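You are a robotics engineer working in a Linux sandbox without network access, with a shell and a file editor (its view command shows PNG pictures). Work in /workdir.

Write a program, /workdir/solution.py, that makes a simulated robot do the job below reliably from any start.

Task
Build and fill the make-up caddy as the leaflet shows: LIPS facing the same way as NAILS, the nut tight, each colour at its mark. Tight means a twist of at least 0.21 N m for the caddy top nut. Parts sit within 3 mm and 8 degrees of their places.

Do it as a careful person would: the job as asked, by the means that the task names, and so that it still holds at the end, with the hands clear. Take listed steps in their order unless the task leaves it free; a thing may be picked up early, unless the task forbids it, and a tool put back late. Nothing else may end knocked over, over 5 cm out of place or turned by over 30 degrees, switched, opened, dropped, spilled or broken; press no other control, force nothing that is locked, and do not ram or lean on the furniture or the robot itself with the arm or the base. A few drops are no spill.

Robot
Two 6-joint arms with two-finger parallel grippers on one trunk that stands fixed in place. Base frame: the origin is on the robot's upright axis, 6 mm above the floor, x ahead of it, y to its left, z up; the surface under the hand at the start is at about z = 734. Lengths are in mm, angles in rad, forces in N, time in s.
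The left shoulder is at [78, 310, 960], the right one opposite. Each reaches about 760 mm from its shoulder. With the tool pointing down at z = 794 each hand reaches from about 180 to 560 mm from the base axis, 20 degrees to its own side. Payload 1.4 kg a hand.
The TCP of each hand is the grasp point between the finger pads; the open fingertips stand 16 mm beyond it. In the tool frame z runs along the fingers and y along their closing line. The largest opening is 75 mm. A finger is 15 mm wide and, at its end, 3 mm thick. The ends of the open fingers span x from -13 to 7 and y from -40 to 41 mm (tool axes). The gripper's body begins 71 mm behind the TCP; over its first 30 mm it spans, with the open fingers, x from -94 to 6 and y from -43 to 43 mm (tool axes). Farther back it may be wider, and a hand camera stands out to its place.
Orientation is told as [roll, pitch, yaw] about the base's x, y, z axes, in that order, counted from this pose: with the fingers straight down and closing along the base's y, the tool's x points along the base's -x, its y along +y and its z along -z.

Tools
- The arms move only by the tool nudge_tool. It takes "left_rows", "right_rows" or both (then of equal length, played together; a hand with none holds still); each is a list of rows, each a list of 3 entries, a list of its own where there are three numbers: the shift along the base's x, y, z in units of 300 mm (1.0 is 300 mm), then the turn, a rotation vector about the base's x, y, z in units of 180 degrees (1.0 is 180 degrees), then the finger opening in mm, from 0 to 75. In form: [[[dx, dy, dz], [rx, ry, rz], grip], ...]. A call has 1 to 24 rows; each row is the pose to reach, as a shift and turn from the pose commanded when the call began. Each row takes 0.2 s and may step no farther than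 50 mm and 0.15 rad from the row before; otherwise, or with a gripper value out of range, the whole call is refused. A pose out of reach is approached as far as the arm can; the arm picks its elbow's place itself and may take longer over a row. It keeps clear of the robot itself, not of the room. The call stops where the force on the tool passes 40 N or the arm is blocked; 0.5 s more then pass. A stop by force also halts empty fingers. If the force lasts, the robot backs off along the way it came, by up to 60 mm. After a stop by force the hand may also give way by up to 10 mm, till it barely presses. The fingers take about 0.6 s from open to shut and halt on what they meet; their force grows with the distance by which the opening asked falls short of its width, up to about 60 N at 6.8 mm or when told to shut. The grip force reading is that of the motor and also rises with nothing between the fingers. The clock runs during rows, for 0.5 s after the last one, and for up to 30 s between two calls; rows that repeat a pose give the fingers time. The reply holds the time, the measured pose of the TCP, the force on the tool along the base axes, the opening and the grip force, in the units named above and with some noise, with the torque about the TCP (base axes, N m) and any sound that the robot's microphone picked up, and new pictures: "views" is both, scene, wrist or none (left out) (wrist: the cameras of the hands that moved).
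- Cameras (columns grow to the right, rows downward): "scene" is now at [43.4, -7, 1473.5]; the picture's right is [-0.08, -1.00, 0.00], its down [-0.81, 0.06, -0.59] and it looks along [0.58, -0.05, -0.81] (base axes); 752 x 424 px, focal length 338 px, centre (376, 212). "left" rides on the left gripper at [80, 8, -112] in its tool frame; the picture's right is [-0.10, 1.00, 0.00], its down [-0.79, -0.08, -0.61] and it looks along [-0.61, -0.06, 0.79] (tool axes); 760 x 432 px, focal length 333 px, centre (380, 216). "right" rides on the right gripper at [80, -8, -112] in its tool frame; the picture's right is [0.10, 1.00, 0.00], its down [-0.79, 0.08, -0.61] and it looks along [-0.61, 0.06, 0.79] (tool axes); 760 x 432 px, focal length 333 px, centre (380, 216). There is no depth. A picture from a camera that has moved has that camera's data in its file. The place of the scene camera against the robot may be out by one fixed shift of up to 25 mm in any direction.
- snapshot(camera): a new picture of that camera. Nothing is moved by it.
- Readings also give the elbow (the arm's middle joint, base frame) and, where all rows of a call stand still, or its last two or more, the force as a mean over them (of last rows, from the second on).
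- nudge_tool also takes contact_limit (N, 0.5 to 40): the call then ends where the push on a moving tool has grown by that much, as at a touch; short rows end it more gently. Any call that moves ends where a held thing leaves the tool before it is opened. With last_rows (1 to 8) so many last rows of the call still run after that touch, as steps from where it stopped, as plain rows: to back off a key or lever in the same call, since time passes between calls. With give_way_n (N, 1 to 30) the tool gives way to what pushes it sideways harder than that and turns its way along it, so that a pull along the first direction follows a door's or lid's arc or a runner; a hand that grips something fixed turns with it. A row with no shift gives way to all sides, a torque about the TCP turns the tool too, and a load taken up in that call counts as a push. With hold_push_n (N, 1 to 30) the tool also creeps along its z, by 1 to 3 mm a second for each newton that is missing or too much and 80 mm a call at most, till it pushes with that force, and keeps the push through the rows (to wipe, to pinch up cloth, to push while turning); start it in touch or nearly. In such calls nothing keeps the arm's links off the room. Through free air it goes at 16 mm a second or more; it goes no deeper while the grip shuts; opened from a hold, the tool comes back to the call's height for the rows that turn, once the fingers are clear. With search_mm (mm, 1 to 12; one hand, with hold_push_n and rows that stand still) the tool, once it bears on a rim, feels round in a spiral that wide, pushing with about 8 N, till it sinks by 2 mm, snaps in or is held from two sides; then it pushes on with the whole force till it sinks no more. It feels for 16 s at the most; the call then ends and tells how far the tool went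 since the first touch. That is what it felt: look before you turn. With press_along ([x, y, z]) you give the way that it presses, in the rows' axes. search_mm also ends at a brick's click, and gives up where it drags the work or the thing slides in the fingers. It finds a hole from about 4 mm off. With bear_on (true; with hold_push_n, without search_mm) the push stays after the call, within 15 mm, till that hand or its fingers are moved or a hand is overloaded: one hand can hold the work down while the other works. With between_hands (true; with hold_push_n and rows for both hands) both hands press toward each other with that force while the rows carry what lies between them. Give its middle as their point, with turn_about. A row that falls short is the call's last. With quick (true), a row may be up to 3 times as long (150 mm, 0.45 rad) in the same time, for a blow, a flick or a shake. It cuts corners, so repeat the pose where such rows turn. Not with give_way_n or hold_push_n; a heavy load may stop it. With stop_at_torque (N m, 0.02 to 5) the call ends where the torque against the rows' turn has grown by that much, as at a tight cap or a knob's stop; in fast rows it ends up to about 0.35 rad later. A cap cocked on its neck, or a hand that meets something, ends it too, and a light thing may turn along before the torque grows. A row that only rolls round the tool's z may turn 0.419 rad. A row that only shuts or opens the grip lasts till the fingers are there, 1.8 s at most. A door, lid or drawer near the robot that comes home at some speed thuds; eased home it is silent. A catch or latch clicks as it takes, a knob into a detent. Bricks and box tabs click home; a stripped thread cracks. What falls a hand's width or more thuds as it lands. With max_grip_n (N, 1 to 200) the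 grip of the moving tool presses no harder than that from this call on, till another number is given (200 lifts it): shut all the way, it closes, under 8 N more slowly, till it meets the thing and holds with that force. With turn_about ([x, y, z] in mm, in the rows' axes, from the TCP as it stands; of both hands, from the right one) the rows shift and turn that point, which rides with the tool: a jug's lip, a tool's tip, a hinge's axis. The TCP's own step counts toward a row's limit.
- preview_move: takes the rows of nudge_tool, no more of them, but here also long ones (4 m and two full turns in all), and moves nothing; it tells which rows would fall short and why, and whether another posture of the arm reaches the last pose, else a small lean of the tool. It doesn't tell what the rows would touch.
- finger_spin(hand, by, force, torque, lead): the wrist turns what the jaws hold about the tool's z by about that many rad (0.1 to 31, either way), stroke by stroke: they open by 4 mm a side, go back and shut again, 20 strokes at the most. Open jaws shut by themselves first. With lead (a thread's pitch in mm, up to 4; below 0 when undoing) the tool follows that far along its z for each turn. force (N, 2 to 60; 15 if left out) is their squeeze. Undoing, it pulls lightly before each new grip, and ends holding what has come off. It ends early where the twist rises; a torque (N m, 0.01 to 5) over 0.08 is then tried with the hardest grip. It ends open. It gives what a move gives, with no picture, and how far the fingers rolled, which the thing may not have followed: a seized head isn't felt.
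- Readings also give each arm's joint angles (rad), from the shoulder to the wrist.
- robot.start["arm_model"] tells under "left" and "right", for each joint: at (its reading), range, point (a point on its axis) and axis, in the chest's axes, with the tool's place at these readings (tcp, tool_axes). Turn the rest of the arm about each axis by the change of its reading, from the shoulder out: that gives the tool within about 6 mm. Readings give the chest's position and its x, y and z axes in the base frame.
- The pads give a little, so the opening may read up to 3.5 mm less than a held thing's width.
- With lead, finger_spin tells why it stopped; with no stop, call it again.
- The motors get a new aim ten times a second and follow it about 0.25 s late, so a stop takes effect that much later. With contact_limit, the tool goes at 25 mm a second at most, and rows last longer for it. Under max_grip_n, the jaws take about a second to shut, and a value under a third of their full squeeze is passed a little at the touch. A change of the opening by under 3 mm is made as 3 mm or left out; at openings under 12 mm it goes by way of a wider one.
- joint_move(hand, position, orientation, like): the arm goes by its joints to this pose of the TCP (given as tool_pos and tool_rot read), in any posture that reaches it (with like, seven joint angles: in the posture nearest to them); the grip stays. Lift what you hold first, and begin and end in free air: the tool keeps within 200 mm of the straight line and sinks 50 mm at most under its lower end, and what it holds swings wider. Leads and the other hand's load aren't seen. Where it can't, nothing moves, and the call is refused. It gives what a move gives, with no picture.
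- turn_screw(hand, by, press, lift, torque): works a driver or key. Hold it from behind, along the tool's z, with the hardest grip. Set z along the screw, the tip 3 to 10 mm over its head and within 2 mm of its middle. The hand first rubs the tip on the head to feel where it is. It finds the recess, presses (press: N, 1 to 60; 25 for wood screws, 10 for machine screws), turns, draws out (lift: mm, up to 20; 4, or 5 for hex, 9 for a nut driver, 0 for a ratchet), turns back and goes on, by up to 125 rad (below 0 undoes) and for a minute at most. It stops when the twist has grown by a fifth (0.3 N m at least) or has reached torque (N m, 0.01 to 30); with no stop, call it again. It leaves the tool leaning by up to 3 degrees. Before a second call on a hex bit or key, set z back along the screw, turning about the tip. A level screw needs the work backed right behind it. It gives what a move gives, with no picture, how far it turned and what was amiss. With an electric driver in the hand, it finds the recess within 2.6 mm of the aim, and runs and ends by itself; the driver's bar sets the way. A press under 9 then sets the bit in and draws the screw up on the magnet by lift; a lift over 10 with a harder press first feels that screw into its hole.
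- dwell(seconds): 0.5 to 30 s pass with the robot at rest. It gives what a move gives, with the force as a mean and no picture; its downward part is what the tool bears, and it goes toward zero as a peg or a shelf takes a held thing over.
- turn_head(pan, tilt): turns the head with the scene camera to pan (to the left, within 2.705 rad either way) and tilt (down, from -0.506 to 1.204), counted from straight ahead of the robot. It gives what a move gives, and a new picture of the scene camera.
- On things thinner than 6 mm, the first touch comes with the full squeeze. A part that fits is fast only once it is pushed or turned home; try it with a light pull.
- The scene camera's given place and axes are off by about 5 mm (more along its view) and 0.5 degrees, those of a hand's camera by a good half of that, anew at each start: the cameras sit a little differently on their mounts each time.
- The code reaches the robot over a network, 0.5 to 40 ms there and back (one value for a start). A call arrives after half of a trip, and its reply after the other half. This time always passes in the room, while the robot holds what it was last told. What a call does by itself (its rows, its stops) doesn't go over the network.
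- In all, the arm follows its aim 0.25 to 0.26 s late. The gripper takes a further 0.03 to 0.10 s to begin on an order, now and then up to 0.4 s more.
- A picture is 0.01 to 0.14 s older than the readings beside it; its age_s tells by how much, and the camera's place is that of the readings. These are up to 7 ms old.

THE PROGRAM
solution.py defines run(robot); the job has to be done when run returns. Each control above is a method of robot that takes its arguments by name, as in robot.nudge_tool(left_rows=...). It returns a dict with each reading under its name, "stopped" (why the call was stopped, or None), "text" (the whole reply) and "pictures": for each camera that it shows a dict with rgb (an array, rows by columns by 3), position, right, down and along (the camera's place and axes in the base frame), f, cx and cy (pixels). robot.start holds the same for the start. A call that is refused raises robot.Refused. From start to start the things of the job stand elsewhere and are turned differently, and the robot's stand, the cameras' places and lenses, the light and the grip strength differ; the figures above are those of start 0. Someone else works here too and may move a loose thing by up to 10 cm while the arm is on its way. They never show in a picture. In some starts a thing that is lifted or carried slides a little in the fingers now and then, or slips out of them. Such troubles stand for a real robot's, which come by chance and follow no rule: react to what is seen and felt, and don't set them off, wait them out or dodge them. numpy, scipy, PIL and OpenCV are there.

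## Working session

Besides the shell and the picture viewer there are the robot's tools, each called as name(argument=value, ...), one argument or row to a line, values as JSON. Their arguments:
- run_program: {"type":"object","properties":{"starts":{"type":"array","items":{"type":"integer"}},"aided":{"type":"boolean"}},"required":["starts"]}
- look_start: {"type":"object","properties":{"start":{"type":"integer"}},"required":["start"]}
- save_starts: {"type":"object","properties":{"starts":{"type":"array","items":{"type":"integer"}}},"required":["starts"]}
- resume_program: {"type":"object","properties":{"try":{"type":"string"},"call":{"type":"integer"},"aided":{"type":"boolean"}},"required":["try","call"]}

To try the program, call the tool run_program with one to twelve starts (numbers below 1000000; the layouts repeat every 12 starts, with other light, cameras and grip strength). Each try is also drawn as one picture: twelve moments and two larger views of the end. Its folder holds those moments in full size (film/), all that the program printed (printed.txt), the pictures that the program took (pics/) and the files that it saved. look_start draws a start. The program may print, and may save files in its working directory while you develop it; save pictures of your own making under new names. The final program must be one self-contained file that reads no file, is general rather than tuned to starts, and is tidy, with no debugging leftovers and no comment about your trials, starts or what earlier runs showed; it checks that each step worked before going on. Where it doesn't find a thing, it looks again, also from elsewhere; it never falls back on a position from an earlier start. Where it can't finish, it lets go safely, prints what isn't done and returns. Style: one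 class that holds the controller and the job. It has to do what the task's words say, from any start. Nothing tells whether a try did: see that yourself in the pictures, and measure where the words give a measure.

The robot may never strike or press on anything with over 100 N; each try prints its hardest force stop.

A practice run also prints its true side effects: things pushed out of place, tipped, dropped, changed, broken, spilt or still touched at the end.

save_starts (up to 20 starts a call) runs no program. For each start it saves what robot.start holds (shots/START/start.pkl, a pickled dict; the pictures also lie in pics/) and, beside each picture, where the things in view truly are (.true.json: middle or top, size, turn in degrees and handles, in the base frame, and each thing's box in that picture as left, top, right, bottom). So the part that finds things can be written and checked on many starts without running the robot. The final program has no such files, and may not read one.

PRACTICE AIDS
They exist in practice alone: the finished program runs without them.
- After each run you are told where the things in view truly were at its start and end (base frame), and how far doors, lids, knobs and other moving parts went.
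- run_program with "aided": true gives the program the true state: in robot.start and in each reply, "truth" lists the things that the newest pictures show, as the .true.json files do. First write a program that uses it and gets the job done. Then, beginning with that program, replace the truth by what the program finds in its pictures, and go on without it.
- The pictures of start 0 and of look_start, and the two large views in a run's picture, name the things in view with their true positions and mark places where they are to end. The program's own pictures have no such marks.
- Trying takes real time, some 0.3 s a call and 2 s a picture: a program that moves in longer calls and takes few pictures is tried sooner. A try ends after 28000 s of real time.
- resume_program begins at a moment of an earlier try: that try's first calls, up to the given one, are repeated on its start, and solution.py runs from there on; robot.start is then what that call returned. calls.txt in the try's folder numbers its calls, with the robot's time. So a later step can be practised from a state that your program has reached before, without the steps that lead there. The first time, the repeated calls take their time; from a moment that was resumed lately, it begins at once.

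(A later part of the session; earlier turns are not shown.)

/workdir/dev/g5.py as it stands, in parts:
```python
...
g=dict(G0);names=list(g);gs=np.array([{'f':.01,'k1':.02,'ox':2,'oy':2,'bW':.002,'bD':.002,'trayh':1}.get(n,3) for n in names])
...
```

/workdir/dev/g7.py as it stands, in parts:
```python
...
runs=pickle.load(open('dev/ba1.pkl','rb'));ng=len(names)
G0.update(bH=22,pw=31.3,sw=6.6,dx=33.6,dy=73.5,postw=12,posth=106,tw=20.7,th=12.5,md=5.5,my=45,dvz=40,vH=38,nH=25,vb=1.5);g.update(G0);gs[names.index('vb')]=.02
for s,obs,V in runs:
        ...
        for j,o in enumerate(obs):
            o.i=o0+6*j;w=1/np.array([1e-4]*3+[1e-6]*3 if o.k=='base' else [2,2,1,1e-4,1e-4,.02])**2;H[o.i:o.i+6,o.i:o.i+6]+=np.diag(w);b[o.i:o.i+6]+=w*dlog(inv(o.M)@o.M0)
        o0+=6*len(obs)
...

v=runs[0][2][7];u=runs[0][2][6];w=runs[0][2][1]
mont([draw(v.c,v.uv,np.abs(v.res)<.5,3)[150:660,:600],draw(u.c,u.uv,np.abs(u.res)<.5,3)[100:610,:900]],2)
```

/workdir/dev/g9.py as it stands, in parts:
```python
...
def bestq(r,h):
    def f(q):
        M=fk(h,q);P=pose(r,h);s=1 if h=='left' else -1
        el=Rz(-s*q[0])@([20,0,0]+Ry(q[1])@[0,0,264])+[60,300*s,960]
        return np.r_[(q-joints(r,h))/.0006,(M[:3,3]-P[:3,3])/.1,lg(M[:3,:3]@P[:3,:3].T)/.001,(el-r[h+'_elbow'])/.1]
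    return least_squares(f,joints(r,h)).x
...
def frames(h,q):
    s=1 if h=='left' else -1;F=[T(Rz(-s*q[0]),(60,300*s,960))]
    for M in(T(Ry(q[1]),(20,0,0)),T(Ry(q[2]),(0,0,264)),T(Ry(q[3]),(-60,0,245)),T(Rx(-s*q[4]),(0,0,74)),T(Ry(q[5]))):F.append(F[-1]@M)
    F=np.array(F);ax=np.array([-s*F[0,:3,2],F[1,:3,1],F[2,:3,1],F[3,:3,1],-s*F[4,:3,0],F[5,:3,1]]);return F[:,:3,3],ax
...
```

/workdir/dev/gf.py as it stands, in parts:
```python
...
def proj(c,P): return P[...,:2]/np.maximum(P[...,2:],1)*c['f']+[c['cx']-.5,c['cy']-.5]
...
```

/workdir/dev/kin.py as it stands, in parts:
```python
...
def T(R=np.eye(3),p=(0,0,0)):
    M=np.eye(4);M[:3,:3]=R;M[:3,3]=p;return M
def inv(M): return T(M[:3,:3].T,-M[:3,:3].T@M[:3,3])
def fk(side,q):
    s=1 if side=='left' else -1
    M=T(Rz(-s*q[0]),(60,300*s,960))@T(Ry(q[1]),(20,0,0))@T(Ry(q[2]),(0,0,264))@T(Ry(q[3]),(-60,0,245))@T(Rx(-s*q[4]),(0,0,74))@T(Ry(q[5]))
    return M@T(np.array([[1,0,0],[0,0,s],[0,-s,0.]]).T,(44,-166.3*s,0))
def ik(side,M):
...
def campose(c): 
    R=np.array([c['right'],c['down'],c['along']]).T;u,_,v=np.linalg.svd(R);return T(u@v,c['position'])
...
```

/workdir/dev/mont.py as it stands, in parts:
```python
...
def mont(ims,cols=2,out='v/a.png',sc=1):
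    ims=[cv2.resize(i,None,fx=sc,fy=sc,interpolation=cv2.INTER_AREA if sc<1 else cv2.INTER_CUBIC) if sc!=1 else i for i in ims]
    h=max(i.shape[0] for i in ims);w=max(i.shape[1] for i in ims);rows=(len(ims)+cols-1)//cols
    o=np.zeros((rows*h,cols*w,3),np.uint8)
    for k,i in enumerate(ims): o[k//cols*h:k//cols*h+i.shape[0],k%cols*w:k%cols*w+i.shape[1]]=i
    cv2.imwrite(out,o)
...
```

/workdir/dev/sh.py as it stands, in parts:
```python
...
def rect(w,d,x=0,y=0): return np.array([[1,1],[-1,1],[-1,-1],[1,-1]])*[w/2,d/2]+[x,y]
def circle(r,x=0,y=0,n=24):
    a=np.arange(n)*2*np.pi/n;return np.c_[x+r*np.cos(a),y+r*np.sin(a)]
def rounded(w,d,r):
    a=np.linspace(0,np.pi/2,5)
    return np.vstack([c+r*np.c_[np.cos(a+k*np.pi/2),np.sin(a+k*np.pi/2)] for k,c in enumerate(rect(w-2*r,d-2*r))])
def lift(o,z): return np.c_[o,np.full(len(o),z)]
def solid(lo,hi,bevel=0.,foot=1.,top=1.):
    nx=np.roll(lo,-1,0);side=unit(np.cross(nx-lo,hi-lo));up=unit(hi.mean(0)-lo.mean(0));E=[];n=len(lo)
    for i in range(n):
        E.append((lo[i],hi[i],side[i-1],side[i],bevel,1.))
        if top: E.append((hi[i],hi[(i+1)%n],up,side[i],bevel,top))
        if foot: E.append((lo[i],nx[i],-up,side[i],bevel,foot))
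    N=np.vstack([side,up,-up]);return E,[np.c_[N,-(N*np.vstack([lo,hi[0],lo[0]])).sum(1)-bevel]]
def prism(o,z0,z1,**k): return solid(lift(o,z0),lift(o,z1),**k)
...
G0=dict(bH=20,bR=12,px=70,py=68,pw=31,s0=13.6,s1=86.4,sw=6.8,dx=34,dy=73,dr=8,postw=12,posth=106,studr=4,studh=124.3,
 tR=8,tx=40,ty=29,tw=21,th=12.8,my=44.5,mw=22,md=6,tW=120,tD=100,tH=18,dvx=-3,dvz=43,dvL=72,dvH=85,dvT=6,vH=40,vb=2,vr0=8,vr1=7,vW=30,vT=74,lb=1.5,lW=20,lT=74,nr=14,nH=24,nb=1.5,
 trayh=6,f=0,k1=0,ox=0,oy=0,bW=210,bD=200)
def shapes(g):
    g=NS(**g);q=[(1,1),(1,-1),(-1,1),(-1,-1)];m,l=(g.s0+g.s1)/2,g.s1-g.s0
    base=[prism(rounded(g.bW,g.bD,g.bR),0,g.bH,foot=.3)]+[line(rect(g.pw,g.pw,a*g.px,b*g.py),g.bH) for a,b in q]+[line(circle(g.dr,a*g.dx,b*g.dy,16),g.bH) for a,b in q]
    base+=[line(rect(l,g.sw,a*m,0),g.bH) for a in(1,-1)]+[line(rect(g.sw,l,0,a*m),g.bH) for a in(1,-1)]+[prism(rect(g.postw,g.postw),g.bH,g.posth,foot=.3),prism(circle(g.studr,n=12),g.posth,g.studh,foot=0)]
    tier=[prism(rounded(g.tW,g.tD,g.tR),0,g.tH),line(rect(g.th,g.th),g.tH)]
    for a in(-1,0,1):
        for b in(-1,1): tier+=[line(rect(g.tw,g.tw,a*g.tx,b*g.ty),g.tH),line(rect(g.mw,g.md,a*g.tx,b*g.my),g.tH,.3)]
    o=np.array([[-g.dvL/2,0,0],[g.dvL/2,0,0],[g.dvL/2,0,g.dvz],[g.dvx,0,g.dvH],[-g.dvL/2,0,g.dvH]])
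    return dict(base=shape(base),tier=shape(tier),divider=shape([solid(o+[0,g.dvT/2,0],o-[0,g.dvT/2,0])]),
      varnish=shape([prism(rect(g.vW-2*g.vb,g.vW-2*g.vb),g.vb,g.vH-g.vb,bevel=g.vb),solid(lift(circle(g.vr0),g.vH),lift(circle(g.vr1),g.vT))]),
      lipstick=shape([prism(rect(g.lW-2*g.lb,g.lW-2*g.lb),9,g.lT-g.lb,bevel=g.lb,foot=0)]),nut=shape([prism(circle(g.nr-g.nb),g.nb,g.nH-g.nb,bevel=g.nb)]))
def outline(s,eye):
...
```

run_program(
  starts=[4],
  aided=true,
)

```text
start 4: the program ran to its end; ended at 801 s after 256 calls; force stops 0; side effects: none; picture: runs/007_start4/film.png
truly, at the start (base frame, mm): caddy base middle [505.0, -37.0, 792.0], turned -107.0 degrees; caddy divider middle [407.0, 276.0, 779.0], turned -83.0 degrees; caddy divider middle [441.0, 280.0, 779.0], turned -83.0 degrees; caddy divider middle [476.0, 284.0, 779.0], turned -83.0 degrees; caddy divider middle [511.0, 288.0, 779.0], turned -83.0 degrees; teal nail varnish middle [632.0, -347.0, 773.0], turned -77.0 degrees; yellow nail varnish middle [623.0, -248.0, 773.0], turned -97.0 degrees; blue nail varnish middle [686.0, -392.0, 773.0], turned -70.0 degrees; green nail varnish middle [677.0, -293.0, 773.0], turned -90.0 degrees; caddy top tier middle [622.0, 367.0, 757.0], turned 28.0 degrees; beige square lipstick middle [555.0, -329.0, 773.0], turned -85.0 degrees; pink square lipstick middle [501.0, -399.0, 773.0], turned -85.0 degrees; orange square lipstick middle [549.0, -264.0, 773.0], turned -85.0 degrees; red square lipstick middle [495.0, -334.0, 773.0], turned -85.0 degrees; purple square lipstick middle [561.0, -394.0, 773.0], turned -85.0 degrees; brown square lipstick middle [489.0, -270.0, 773.0], turned -85.0 degrees
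truly, at the end (base frame, mm): caddy base middle [505.0, -37.0, 792.0], turned -107.0 degrees; caddy divider middle [407.0, 276.0, 779.0], turned -83.0 degrees; caddy divider middle [441.0, 280.0, 779.0], turned -83.0 degrees; caddy divider middle [476.0, 284.0, 779.0], turned -83.0 degrees; caddy divider middle [511.0, 288.0, 779.0], turned -83.0 degrees; teal nail varnish middle [632.0, -347.0, 773.0], turned -77.0 degrees; yellow nail varnish middle [623.0, -248.0, 773.0], turned -97.0 degrees; blue nail varnish middle [686.0, -392.0, 773.0], turned -70.0 degrees; green nail varnish middle [677.0, -293.0, 773.0], turned -90.0 degrees; caddy top tier middle [622.0, 367.0, 757.0], turned 28.0 degrees; beige square lipstick middle [555.0, -329.0, 773.0], turned -85.0 degrees; pink square lipstick middle [501.0, -399.0, 773.0], turned -85.0 degrees; orange square lipstick middle [549.0, -264.0, 773.0], turned -85.0 degrees; red square lipstick middle [495.0, -334.0, 773.0], turned -85.0 degrees; purple square lipstick middle [561.0, -394.0, 773.0], turned -85.0 degrees; brown square lipstick middle [489.0, -270.0, 773.0], turned -85.0 degrees
l 1 step -4 -13 -12 -9 -7 -6 | 3.0 2.3 5.5 5.3 1.9 3.9 1.1 1.0 1.7
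l 1 ramp -5 -15 -5 -11 -10 -8 | 1.4 2.0 4.9 3.0 1.9 1.8 1.5 0.5 1.1
l 1 ease -4 -11 -5 -10 -11 -7 | 1.4 2.0 2.5 2.1 2.0 2.0 0.5 0.4 0.5
l 1 slow -2 -12 -3 -9 -9 -5 | 1.5 1.2 2.8 2.5 2.5 2.3 0.8 0.3 0.9
l 1 dith 0 3 1 1 0 -1 | 2.0 2.6 6.3 2.9 1.7 2.2 1.2 1.2 1.5
l 1 dith2 1 2 5 1 3 2 | 3.0 2.5 2.4 2.2 1.9 2.1 1.1 0.6 1.5
l 1 dith3 0 2 3 -1 1 0 | 2.4 4.5 6.8 3.6 2.6 1.7 1.4 0.6 0.9
l 1 dith4 0 1 -1 1 1 -1 | 1.5 3.1 1.9 1.7 1.7 0.8 0.6 0.6 0.9
l 1 ret 1 -4 2 0 -2 2 | 1.0 2.9 3.8 2.3 1.3 1.4 0.5 0.7 0.4
l -1 step -4 -15 9 -9 -6 -6 | 1.5 2.4 3.1 2.6 1.6 2.8 0.6 0.6 0.7
l -1 ramp -4 -11 8 -9 -10 -8 | 1.4 3.9 4.3 4.1 1.4 1.3 0.3 0.5 0.5
l -1 ease -4 -13 10 -12 -12 -8 | 1.7 2.3 3.5 2.3 2.1 2.8 0.4 0.6 0.4
l -1 slow -5 -13 11 -11 -13 -8 | 0.9 2.5 3.2 1.7 1.7 1.8 0.4 0.3 0.3
l -1 dith 1 1 3 0 2 -1 | 0.7 1.7 2.7 2.4 1.1 1.7 0.4 0.3 0.4
l -1 dith2 0 2 -2 3 1 1 | 1.1 2.1 3.5 3.9 1.2 1.5 0.5 0.4 1.0
l -1 dith3 1 4 -2 3 1 -1 | 0.9 1.9 3.0 1.9 1.2 0.7 0.5 0.4 0.5
l -1 dith4 0 1 0 2 1 0 | 0.5 1.6 2.0 2.3 1.8 1.5 0.3 0.5 0.7
l -1 ret 1 -4 0 -1 -3 2 | 1.5 2.9 4.8 3.4 1.8 2.1 0.3 0.3 0.5
r 1 step -7 -15 -10 -9 -6 -9 | 1.2 2.8 4.4 3.1 2.1 1.5 0.7 0.4 1.2
r 1 ramp -6 -10 -12 -8 -10 -9 | 1.9 2.5 4.3 3.2 2.1 1.4 0.6 0.8 1.2
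r 1 ease -6 -12 -6 -8 -10 -9 | 2.3 1.8 2.8 3.3 1.4 2.2 0.8 0.9 1.0
r 1 slow -5 -11 -7 -7 -9 -7 | 1.1 2.4 3.9 3.0 2.1 0.9 0.9 0.4 1.1
r 1 dith -1 4 -4 4 -1 -2 | 1.3 2.6 3.5 3.5 1.0 2.9 0.7 0.6 1.3
r 1 dith2 -1 3 3 1 -2 -1 | 2.3 2.8 4.7 1.8 1.7 1.0 0.9 0.9 0.9
r 1 dith3 -2 1 1 3 -1 -3 | 2.6 3.2 4.5 3.0 1.2 2.3 1.2 0.9 1.3
r 1 dith4 -1 5 -2 2 -1 -3 | 0.5 1.5 3.0 2.9 1.0 1.3 0.4 0.4 1.1
r 1 ret -2 -2 2 1 -1 -1 | 1.6 2.0 2.8 3.4 3.0 1.9 0.3 0.3 0.6
r -1 step -7 -15 8 -6 -6 -10 | 0.9 1.6 3.7 2.6 2.3 2.1 0.6 0.7 0.5
r -1 ramp -7 -13 11 -11 -11 -11 | 1.7 1.5 1.6 2.4 2.3 1.3 0.2 0.5 0.5
r -1 ease -7 -14 12 -11 -10 -11 | 1.4 4.6 5.5 4.3 3.0 1.7 0.4 0.2 0.5
r -1 slow -6 -13 12 -11 -10 -10 | 1.1 4.0 4.7 4.0 1.9 2.2 0.4 0.5 0.5
r -1 dith -1 2 3 0 -1 -2 | 0.8 1.5 2.5 3.4 1.6 1.9 0.6 0.5 0.6
r -1 dith2 -1 2 3 1 1 -2 | 1.7 1.5 3.3 3.2 1.9 1.6 0.6 0.3 0.6
r -1 dith3 -2 3 2 0 -1 -3 | 1.6 2.1 1.9 1.1 1.4 2.3 0.4 0.5 0.6
r -1 dith4 -2 3 2 -1 -1 -3 | 1.4 1.5 2.2 1.2 1.7 1.0 0.6 0.2 0.9
r -1 ret -4 -2 0 0 -4 -4 | 1.3 1.7 2.8 2.2 2.1 2.3 0.5 0.5 0.3
```

```bash
cd /workdir
cat > dev/h2.py <<'E'
import sys;sys.argv=sys.argv[:1]
from g9 import *
def J(h,q):
    p,ax=frames(h,q);return np.r_[np.cross(ax,fk(h,q)[:3,3]-p).T/1e3,ax.T]
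X=[(d.h,q,q-c,F) for d in D for q,c,F in zip(d.q,d.cmd,d.F)]
L=pickle.load(open('runs/005_start5/log.pkl','rb'));h='left'
Y=[(h,bestq(r,h),bestq(r,h)-ik(h,c[h]),np.r_[r[h+'_contact_force'],r[h+'_ft_torque']]) for n,t,r,c in L if n=='nudge_tool']
for Z in X,Y:
  for name,f,sl in(('full',lambda J:np.linalg.inv(J.T)[:3],slice(0,3)),('fullT',lambda J:np.linalg.inv(J.T)[3:],slice(3,6)),('v',lambda J:np.linalg.pinv(J[:3].T),slice(0,3)),('w',lambda J:np.linalg.pinv(J[3:].T),slice(3,6))):
    A=np.vstack([f(J(h,q))*e for h,q,e,F in Z]);b=np.concatenate([F[sl] for h,q,e,F in Z]);k=np.linalg.lstsq(A,b,rcond=None)[0];print(name,k,np.std(A@k-b),np.std(b))
print(np.array([np.r_[e*1e3,J(h,q).T@F] for h,q,e,F in Y])[[4,5,6,10,12,15,16,17]])
# colours
C={}
for s in range(20):
    d=pickle.load(open(f'shots/{s}/start.pkl','rb'));c=d['pictures']['scene']
    if s in(0,8):
        A=campose(c)
        for uv in(((100,398),(627,357)) if s==0 else ((160,327),(596,320))):
            r=A[:3,:3]@[uv[0]-376,uv[1]-212,c['f']];print(A[:3,3]+r*(900-A[2,3])/r[2])
for s,obs,V in runs:
    L=pickle.load(open(f'runs/003_start{s}/log.pkl','rb'));nm=[t['name'] for t in L[0][2]['truth'] if t['name'].split()[-1] not in('tray','nut')]+['nut']
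    for v in V:
        im=v.c['rgb'].astype(float);px=im[::4,::4].reshape(-1,3);sat=1-px.min(1)/px.max(1).clip(1);w=np.median(px[(sat<.25)&(px.mean(1)>110)&(px.max(1)<250)],0);w/=w.mean()
        for n,o in zip(nm,obs):
            P={'varnish':[0,0,15],'lipstick':[0,0,62],'nut':[0,0,10],'divider':[-20,0,70],'tier':[30,0,17],'base':[40,40,20]}[o.k];Q=app(inv(v.C)@o.M,np.array(P,float));u=proj(v.c,Q).round().astype(int)
            if Q[2]>0 and 0<u[0]<759 and 0<u[1]<431 and not v.m[u[1],u[0]]: C.setdefault(n,[]).append(cv2.cvtColor((im[u[1]:u[1]+1,u[0]:u[0]+1]/w/255).astype(np.float32),cv2.COLOR_RGB2HSV)[0,0])
for n,v in C.items():
    v=np.array(v);v[:,0]=(v[:,0]+15)%360-15;print(n,len(v),*np.percentile(v,[10,50,90],axis=0).T)
E
python3 dev/h2.py
```

```text
full [19.47 32.1  -1.53  2.72 -1.95 -0.18] 1.2402746037255452 1.9729762298344429
fullT [-1.22  0.48 -0.65  1.42  3.2   2.08] 0.025282531622333376 0.03733029004678981
v [25.88 19.44 99.22 12.92  9.69 50.12] 1.4152350281306005 1.9729762298344429
w [0.31 2.05 4.66 8.97 3.45 4.88] 0.024362289269153226 0.03733029004678981
full [ 51.62   4.45  20.41  -5.48 -18.91   5.02] 2.5136979776318435 3.263485585114665
fullT [65.94 -4.57  2.89 -1.27 11.17  7.72] 0.16195216892296643 0.2818708316259188
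v [70.7  36.96 66.51 16.47 18.83 -7.21] 2.1309796910076146 3.263485585114665
w [ -1.63 -12.14 -12.43  -5.95   0.22  14.59] 0.19202899775650584 0.2818708316259188
[[-27.83   3.7  -24.18 -66.64  26.99  -4.1   -1.71  -1.92  -2.93  -1.68   0.19  -0.01]
 [-25.75   8.57 -27.09 -65.11  25.49  10.72  -1.11  -1.19  -2.26  -1.15   0.03   0.14]
 [-25.06   3.58 -16.73 -76.3   26.67  19.31  -2.05  -1.32  -2.63  -1.39   0.29   0.11]
 [ -6.15  -9.04   3.65 -47.85  26.51 -74.52  -0.72   0.56  -0.14  -0.11   0.64  -0.67]
 [ -8.77 -14.85  11.62 -40.53  67.9  -85.02  -1.06   0.19   0.42   0.59   0.91  -0.89]
 [ -6.82  25.26  26.75 -17.57  25.97 -20.49  -0.2    2.64   2.37   0.62   0.31  -0.25]
 [ -4.47  35.27  31.67 -16.22  16.27  -6.12  -0.38   2.8    2.03   0.18   0.14   0.02]
 [ -3.52  23.92  15.8   11.74  16.44  -4.36  -0.36   1.96   1.07  -0.09   0.2   -0.06]]
[146.31 399.56 900.  ]
[ 139.95 -416.94  900.  ]
[169.53 385.42 900.  ]
[ 160.74 -408.85  900.  ]
caddy base 120 [36.14 40.42 44.25] [0.13 0.24 0.42] [0.77 0.91 0.97]
teal nail varnish 53 [161.5  180.29 185.2 ] [0.15 0.43 0.74] [0.29 0.46 0.85]
yellow nail varnish 77 [38.85 47.18 49.73] [0.4  0.73 0.81] [0.32 0.75 0.81]
blue nail varnish 45 [ 41.1  222.98 228.81] [0.22 0.57 0.77] [0.09 0.44 0.65]
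green nail varnish 66 [ 28.39 111.19 118.28] [0.22 0.45 0.56] [0.13 0.35 0.57]
beige square lipstick 33 [27.99 32.46 34.68] [0.21 0.32 0.39] [0.71 0.78 0.88]
pink square lipstick 23 [335.93 337.97 340.51] [0.39 0.42 0.48] [0.69 0.8  0.85]
orange square lipstick 53 [23.57 29.09 34.56] [0.6  0.76 0.84] [0.71 0.83 0.94]
purple square lipstick 22 [273.58 275.71 277.42] [0.6  0.65 0.67] [0.41 0.5  0.56]
caddy divider 90 [33.6  35.7  40.61] [0.31 0.5  0.57] [0.6  0.73 0.85]
caddy top tier 30 [40.05 41.82 55.83] [0.16 0.19 0.25] [0.89 0.95 0.98]
nut 52 [42.92 45.5  48.15] [0.18 0.63 0.78] [0.33 0.71 0.98]
red square lipstick 25 [1.14 2.09 4.38] [0.71 0.83 0.96] [0.52 0.67 0.77]
brown square lipstick 39 [16.56 21.05 24.33] [0.46 0.7  0.76] [0.33 0.44 0.58]
```

```bash
cd /workdir
python3 - <<'E'
s=open('dev/sh.py').read()
s=s.replace("0,g.bH,foot=.3)]","g.b0,g.bH,foot=.3)]").replace("prism(rect(g.postw,g.postw),g.bH,g.posth,foot=.3)","prism(rect(12-2*g.pb,12-2*g.pb),g.bH,g.posth-g.pb,bevel=g.pb,foot=0)")
s=s.replace("trayh=6,","trayh=6,b0=2.5,pb=1.5,db=1,vc=42,t0=.5,n0=1,")
s=s.replace("prism(rounded(g.tW,g.tD,g.tR),0,g.tH)","prism(rounded(g.tW,g.tD,g.tR),g.t0,g.tH)")
s=s.replace("o=np.array([[-g.dvL/2,0,0],[g.dvL/2,0,0],[g.dvL/2,0,g.dvz],[g.dvx,0,g.dvH],[-g.dvL/2,0,g.dvH]])","e=g.dvL/2-g.db;o=np.array([[-e,0,g.db],[e,0,g.db],[e,0,g.dvz],[g.dvx,0,g.dvH-g.db],[-e,0,g.dvH-g.db]])").replace("solid(o+[0,g.dvT/2,0],o-[0,g.dvT/2,0])","solid(o+[0,g.dvT/2-g.db,0],o-[0,g.dvT/2-g.db,0],bevel=g.db)")
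s=s.replace("lift(circle(g.vr0),g.vH)","lift(circle(g.vr0),g.vc)").replace("circle(g.nr-g.nb),g.nb,","circle(g.nr-g.nb),g.n0,")
open('dev/sh.py','w').write(s)
s=open('dev/g7.py').read()
s=s.replace("G0.update(bH=22,","G0.update(bH=22.2,").replace("vH=38,nH=25,vb=1.5);g.update(G0);gs[names.index('vb')]=.02","vH=40,nH=25,vb=3);g.update(G0)\nfor n in('vW','dvL','lW'): gs[names.index(n)]=.01").replace("[2,2,1,1e-4,1e-4,.02]","[2,2,.1,1e-4,1e-4,.02]").replace("ba2.pkl","ba3.pkl")
s=s.replace("for s,obs,V in runs:\n    V[:]","gs[names.index('bH')]=.001\nfor s,obs,V in runs:\n    V[:]")
s=s[:s.index("v=runs[0][2][7]")]
open('dev/g7.py','w').write(s)
E
python3 dev/g7.py | head -1
cat > dev/g10.py <<'E'
from sh import *
runs=pickle.load(open('dev/ba3.pkl','rb'));out=[]
for j,off,z in((1,[45*.998-108*.052,108*.998+45*.052],14),(10,[0.5,30],12)):
    st=[]
    for s,obs,V in runs:
        M=obs[j].M@T(p=off+[z])
        for v in V:
            A=inv(v.C)@M;c=v.c;H=np.array([[c['f'],0,c['cx']-.5],[0,c['f'],c['cy']-.5],[0,0,1]])@A[:3,[1,0,3]]@np.array([[.5,0,-175],[0,.5,-125],[0,0,1]])
            f=lambda a,b:cv2.warpPerspective(a,H,(700,500),flags=cv2.WARP_INVERSE_MAP|cv2.INTER_LINEAR,borderValue=b)
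            im=f(c['rgb'][:,:,::-1].astype(np.float32),0);m=f(v.m,1)>0;im[m]=np.nan
            if m.mean()<.5 and A[2,3]>150: st.append(im.astype(np.float16))
    out.append(np.nan_to_num(np.nanmean(np.array(st[:60],np.float32),0)).astype(np.uint8))
mont(out,2)
E
python3 dev/g10.py
```

```text
{'bH': 22.2, 'bR': 11.78, 'px': 70.01, 'py': 68.01, 'pw': 31.29, 's0': 13.62, 's1': 86.4, 'sw': 6.55, 'dx': 33.63, 'dy': 73.5, 'dr': 7.98, 'postw': 12.0, 'posth': 106.46, 'studr': 3.85, 'studh': 123.44, 'tR': 8.54, 'tx': 40.05, 'ty': 29.03, 'tw': 20.67, 'th': 12.23, 'my': 43.64, 'mw': 21.58, 'md': 8.5, 'tW': 120.71, 'tD': 100.49, 'tH': 17.69, 'dvx': -3.1, 'dvz': 39.27, 'dvL': 72.0, 'dvH': 84.68, 'dvT': 6.39, 'vH': 40.37, 'vb': 3.2, 'vr0': 8.2, 'vr1': 6.96, 'vW': 30.01, 'vT': 74.07, 'lb': 1.7, 'lW': 20.0, 'lT': 74.47, 'nr': 13.83, 'nH': 24.38, 'nb': 0.56, 'trayh': 6.0, 'b0': 2.58, 'pb': 1.91, 'db': 0.97, 'vc': 41.97, 't0': 0.33, 'n0': 4.4, 'f': -0.0012, 'k1': -0.0003, 'ox': 0.01, 'oy': -0.1, 'bW': 210.0, 'bD': 200.0}
```

View /workdir/v/a.png

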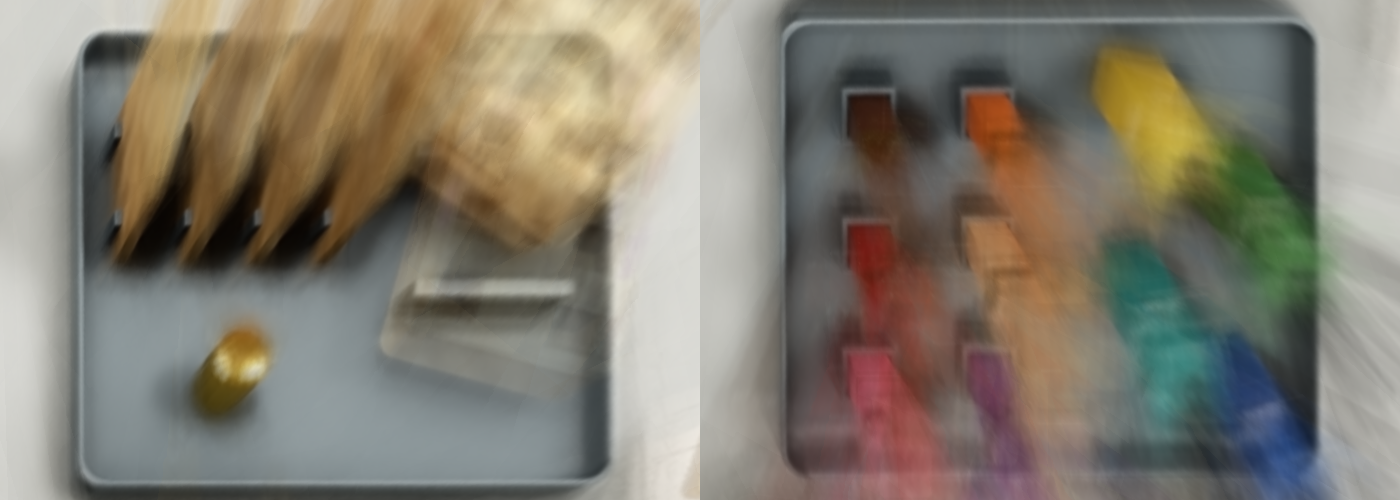

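```bash
cd /workdir; python3 - <<'E'
import pickle
L=pickle.load(open('runs/002_start0/log.pkl','rb'))
k0=set(L[1][2])
for n,t,r,c in L:
    if n=='nudge_tool' and set(r)-k0: print({k:r[k] for k in set(r)-k0})
E
```

```text
{'left hand out of reach, approached as far as the arm can': 'row 8 (row 8: joint 4 at its end (1 is at the shoulder); short by 29.0 mm and 0.087 rad)'}
{"right joints allow a turn about the tool's z of": [2.269, -1.92]}
{"right joints allow a turn about the tool's z of": [2.094, -1.92]}
{"right joints allow a turn about the tool's z of": [2.967, -1.047]}
{"right joints allow a turn about the tool's z of": [0.175, -0.175], 'right hand out of reach, approached as far as the arm can': "row 11 (row 11: the arm can't take that pose from this posture; short by 19.0 mm and 0.122 rad)"}
{"right joints allow a turn about the tool's z of": [0.175, -0.175], 'right hand out of reach, approached as far as the arm can': "row 1 (row 1: the arm can't take that pose from this posture; short by 29.0 mm and 0.017 rad)"}
{"right joints allow a turn about the tool's z of": [2.094, -2.094]}
```

```bash
cd /workdir && ls && ls dev
```

```text
dev
pics
runs
shots
solution.py
start0
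v
arm.pkl
ba0.pkl
ba1.pkl
ba2.pkl
ba3.pkl
e1.py
e2.py
e3.py
e4.py
e5.py
e6.py
exlib.py
g1.py
g10.py
g2.py
g3.py
g4.py
g5.py
g6.py
g7.py
g8.py
g9.py
gf.py
h1.py
h2.py
k1.py
kin.py
m1.py
mont.py
mounts.pkl
sh.py
```

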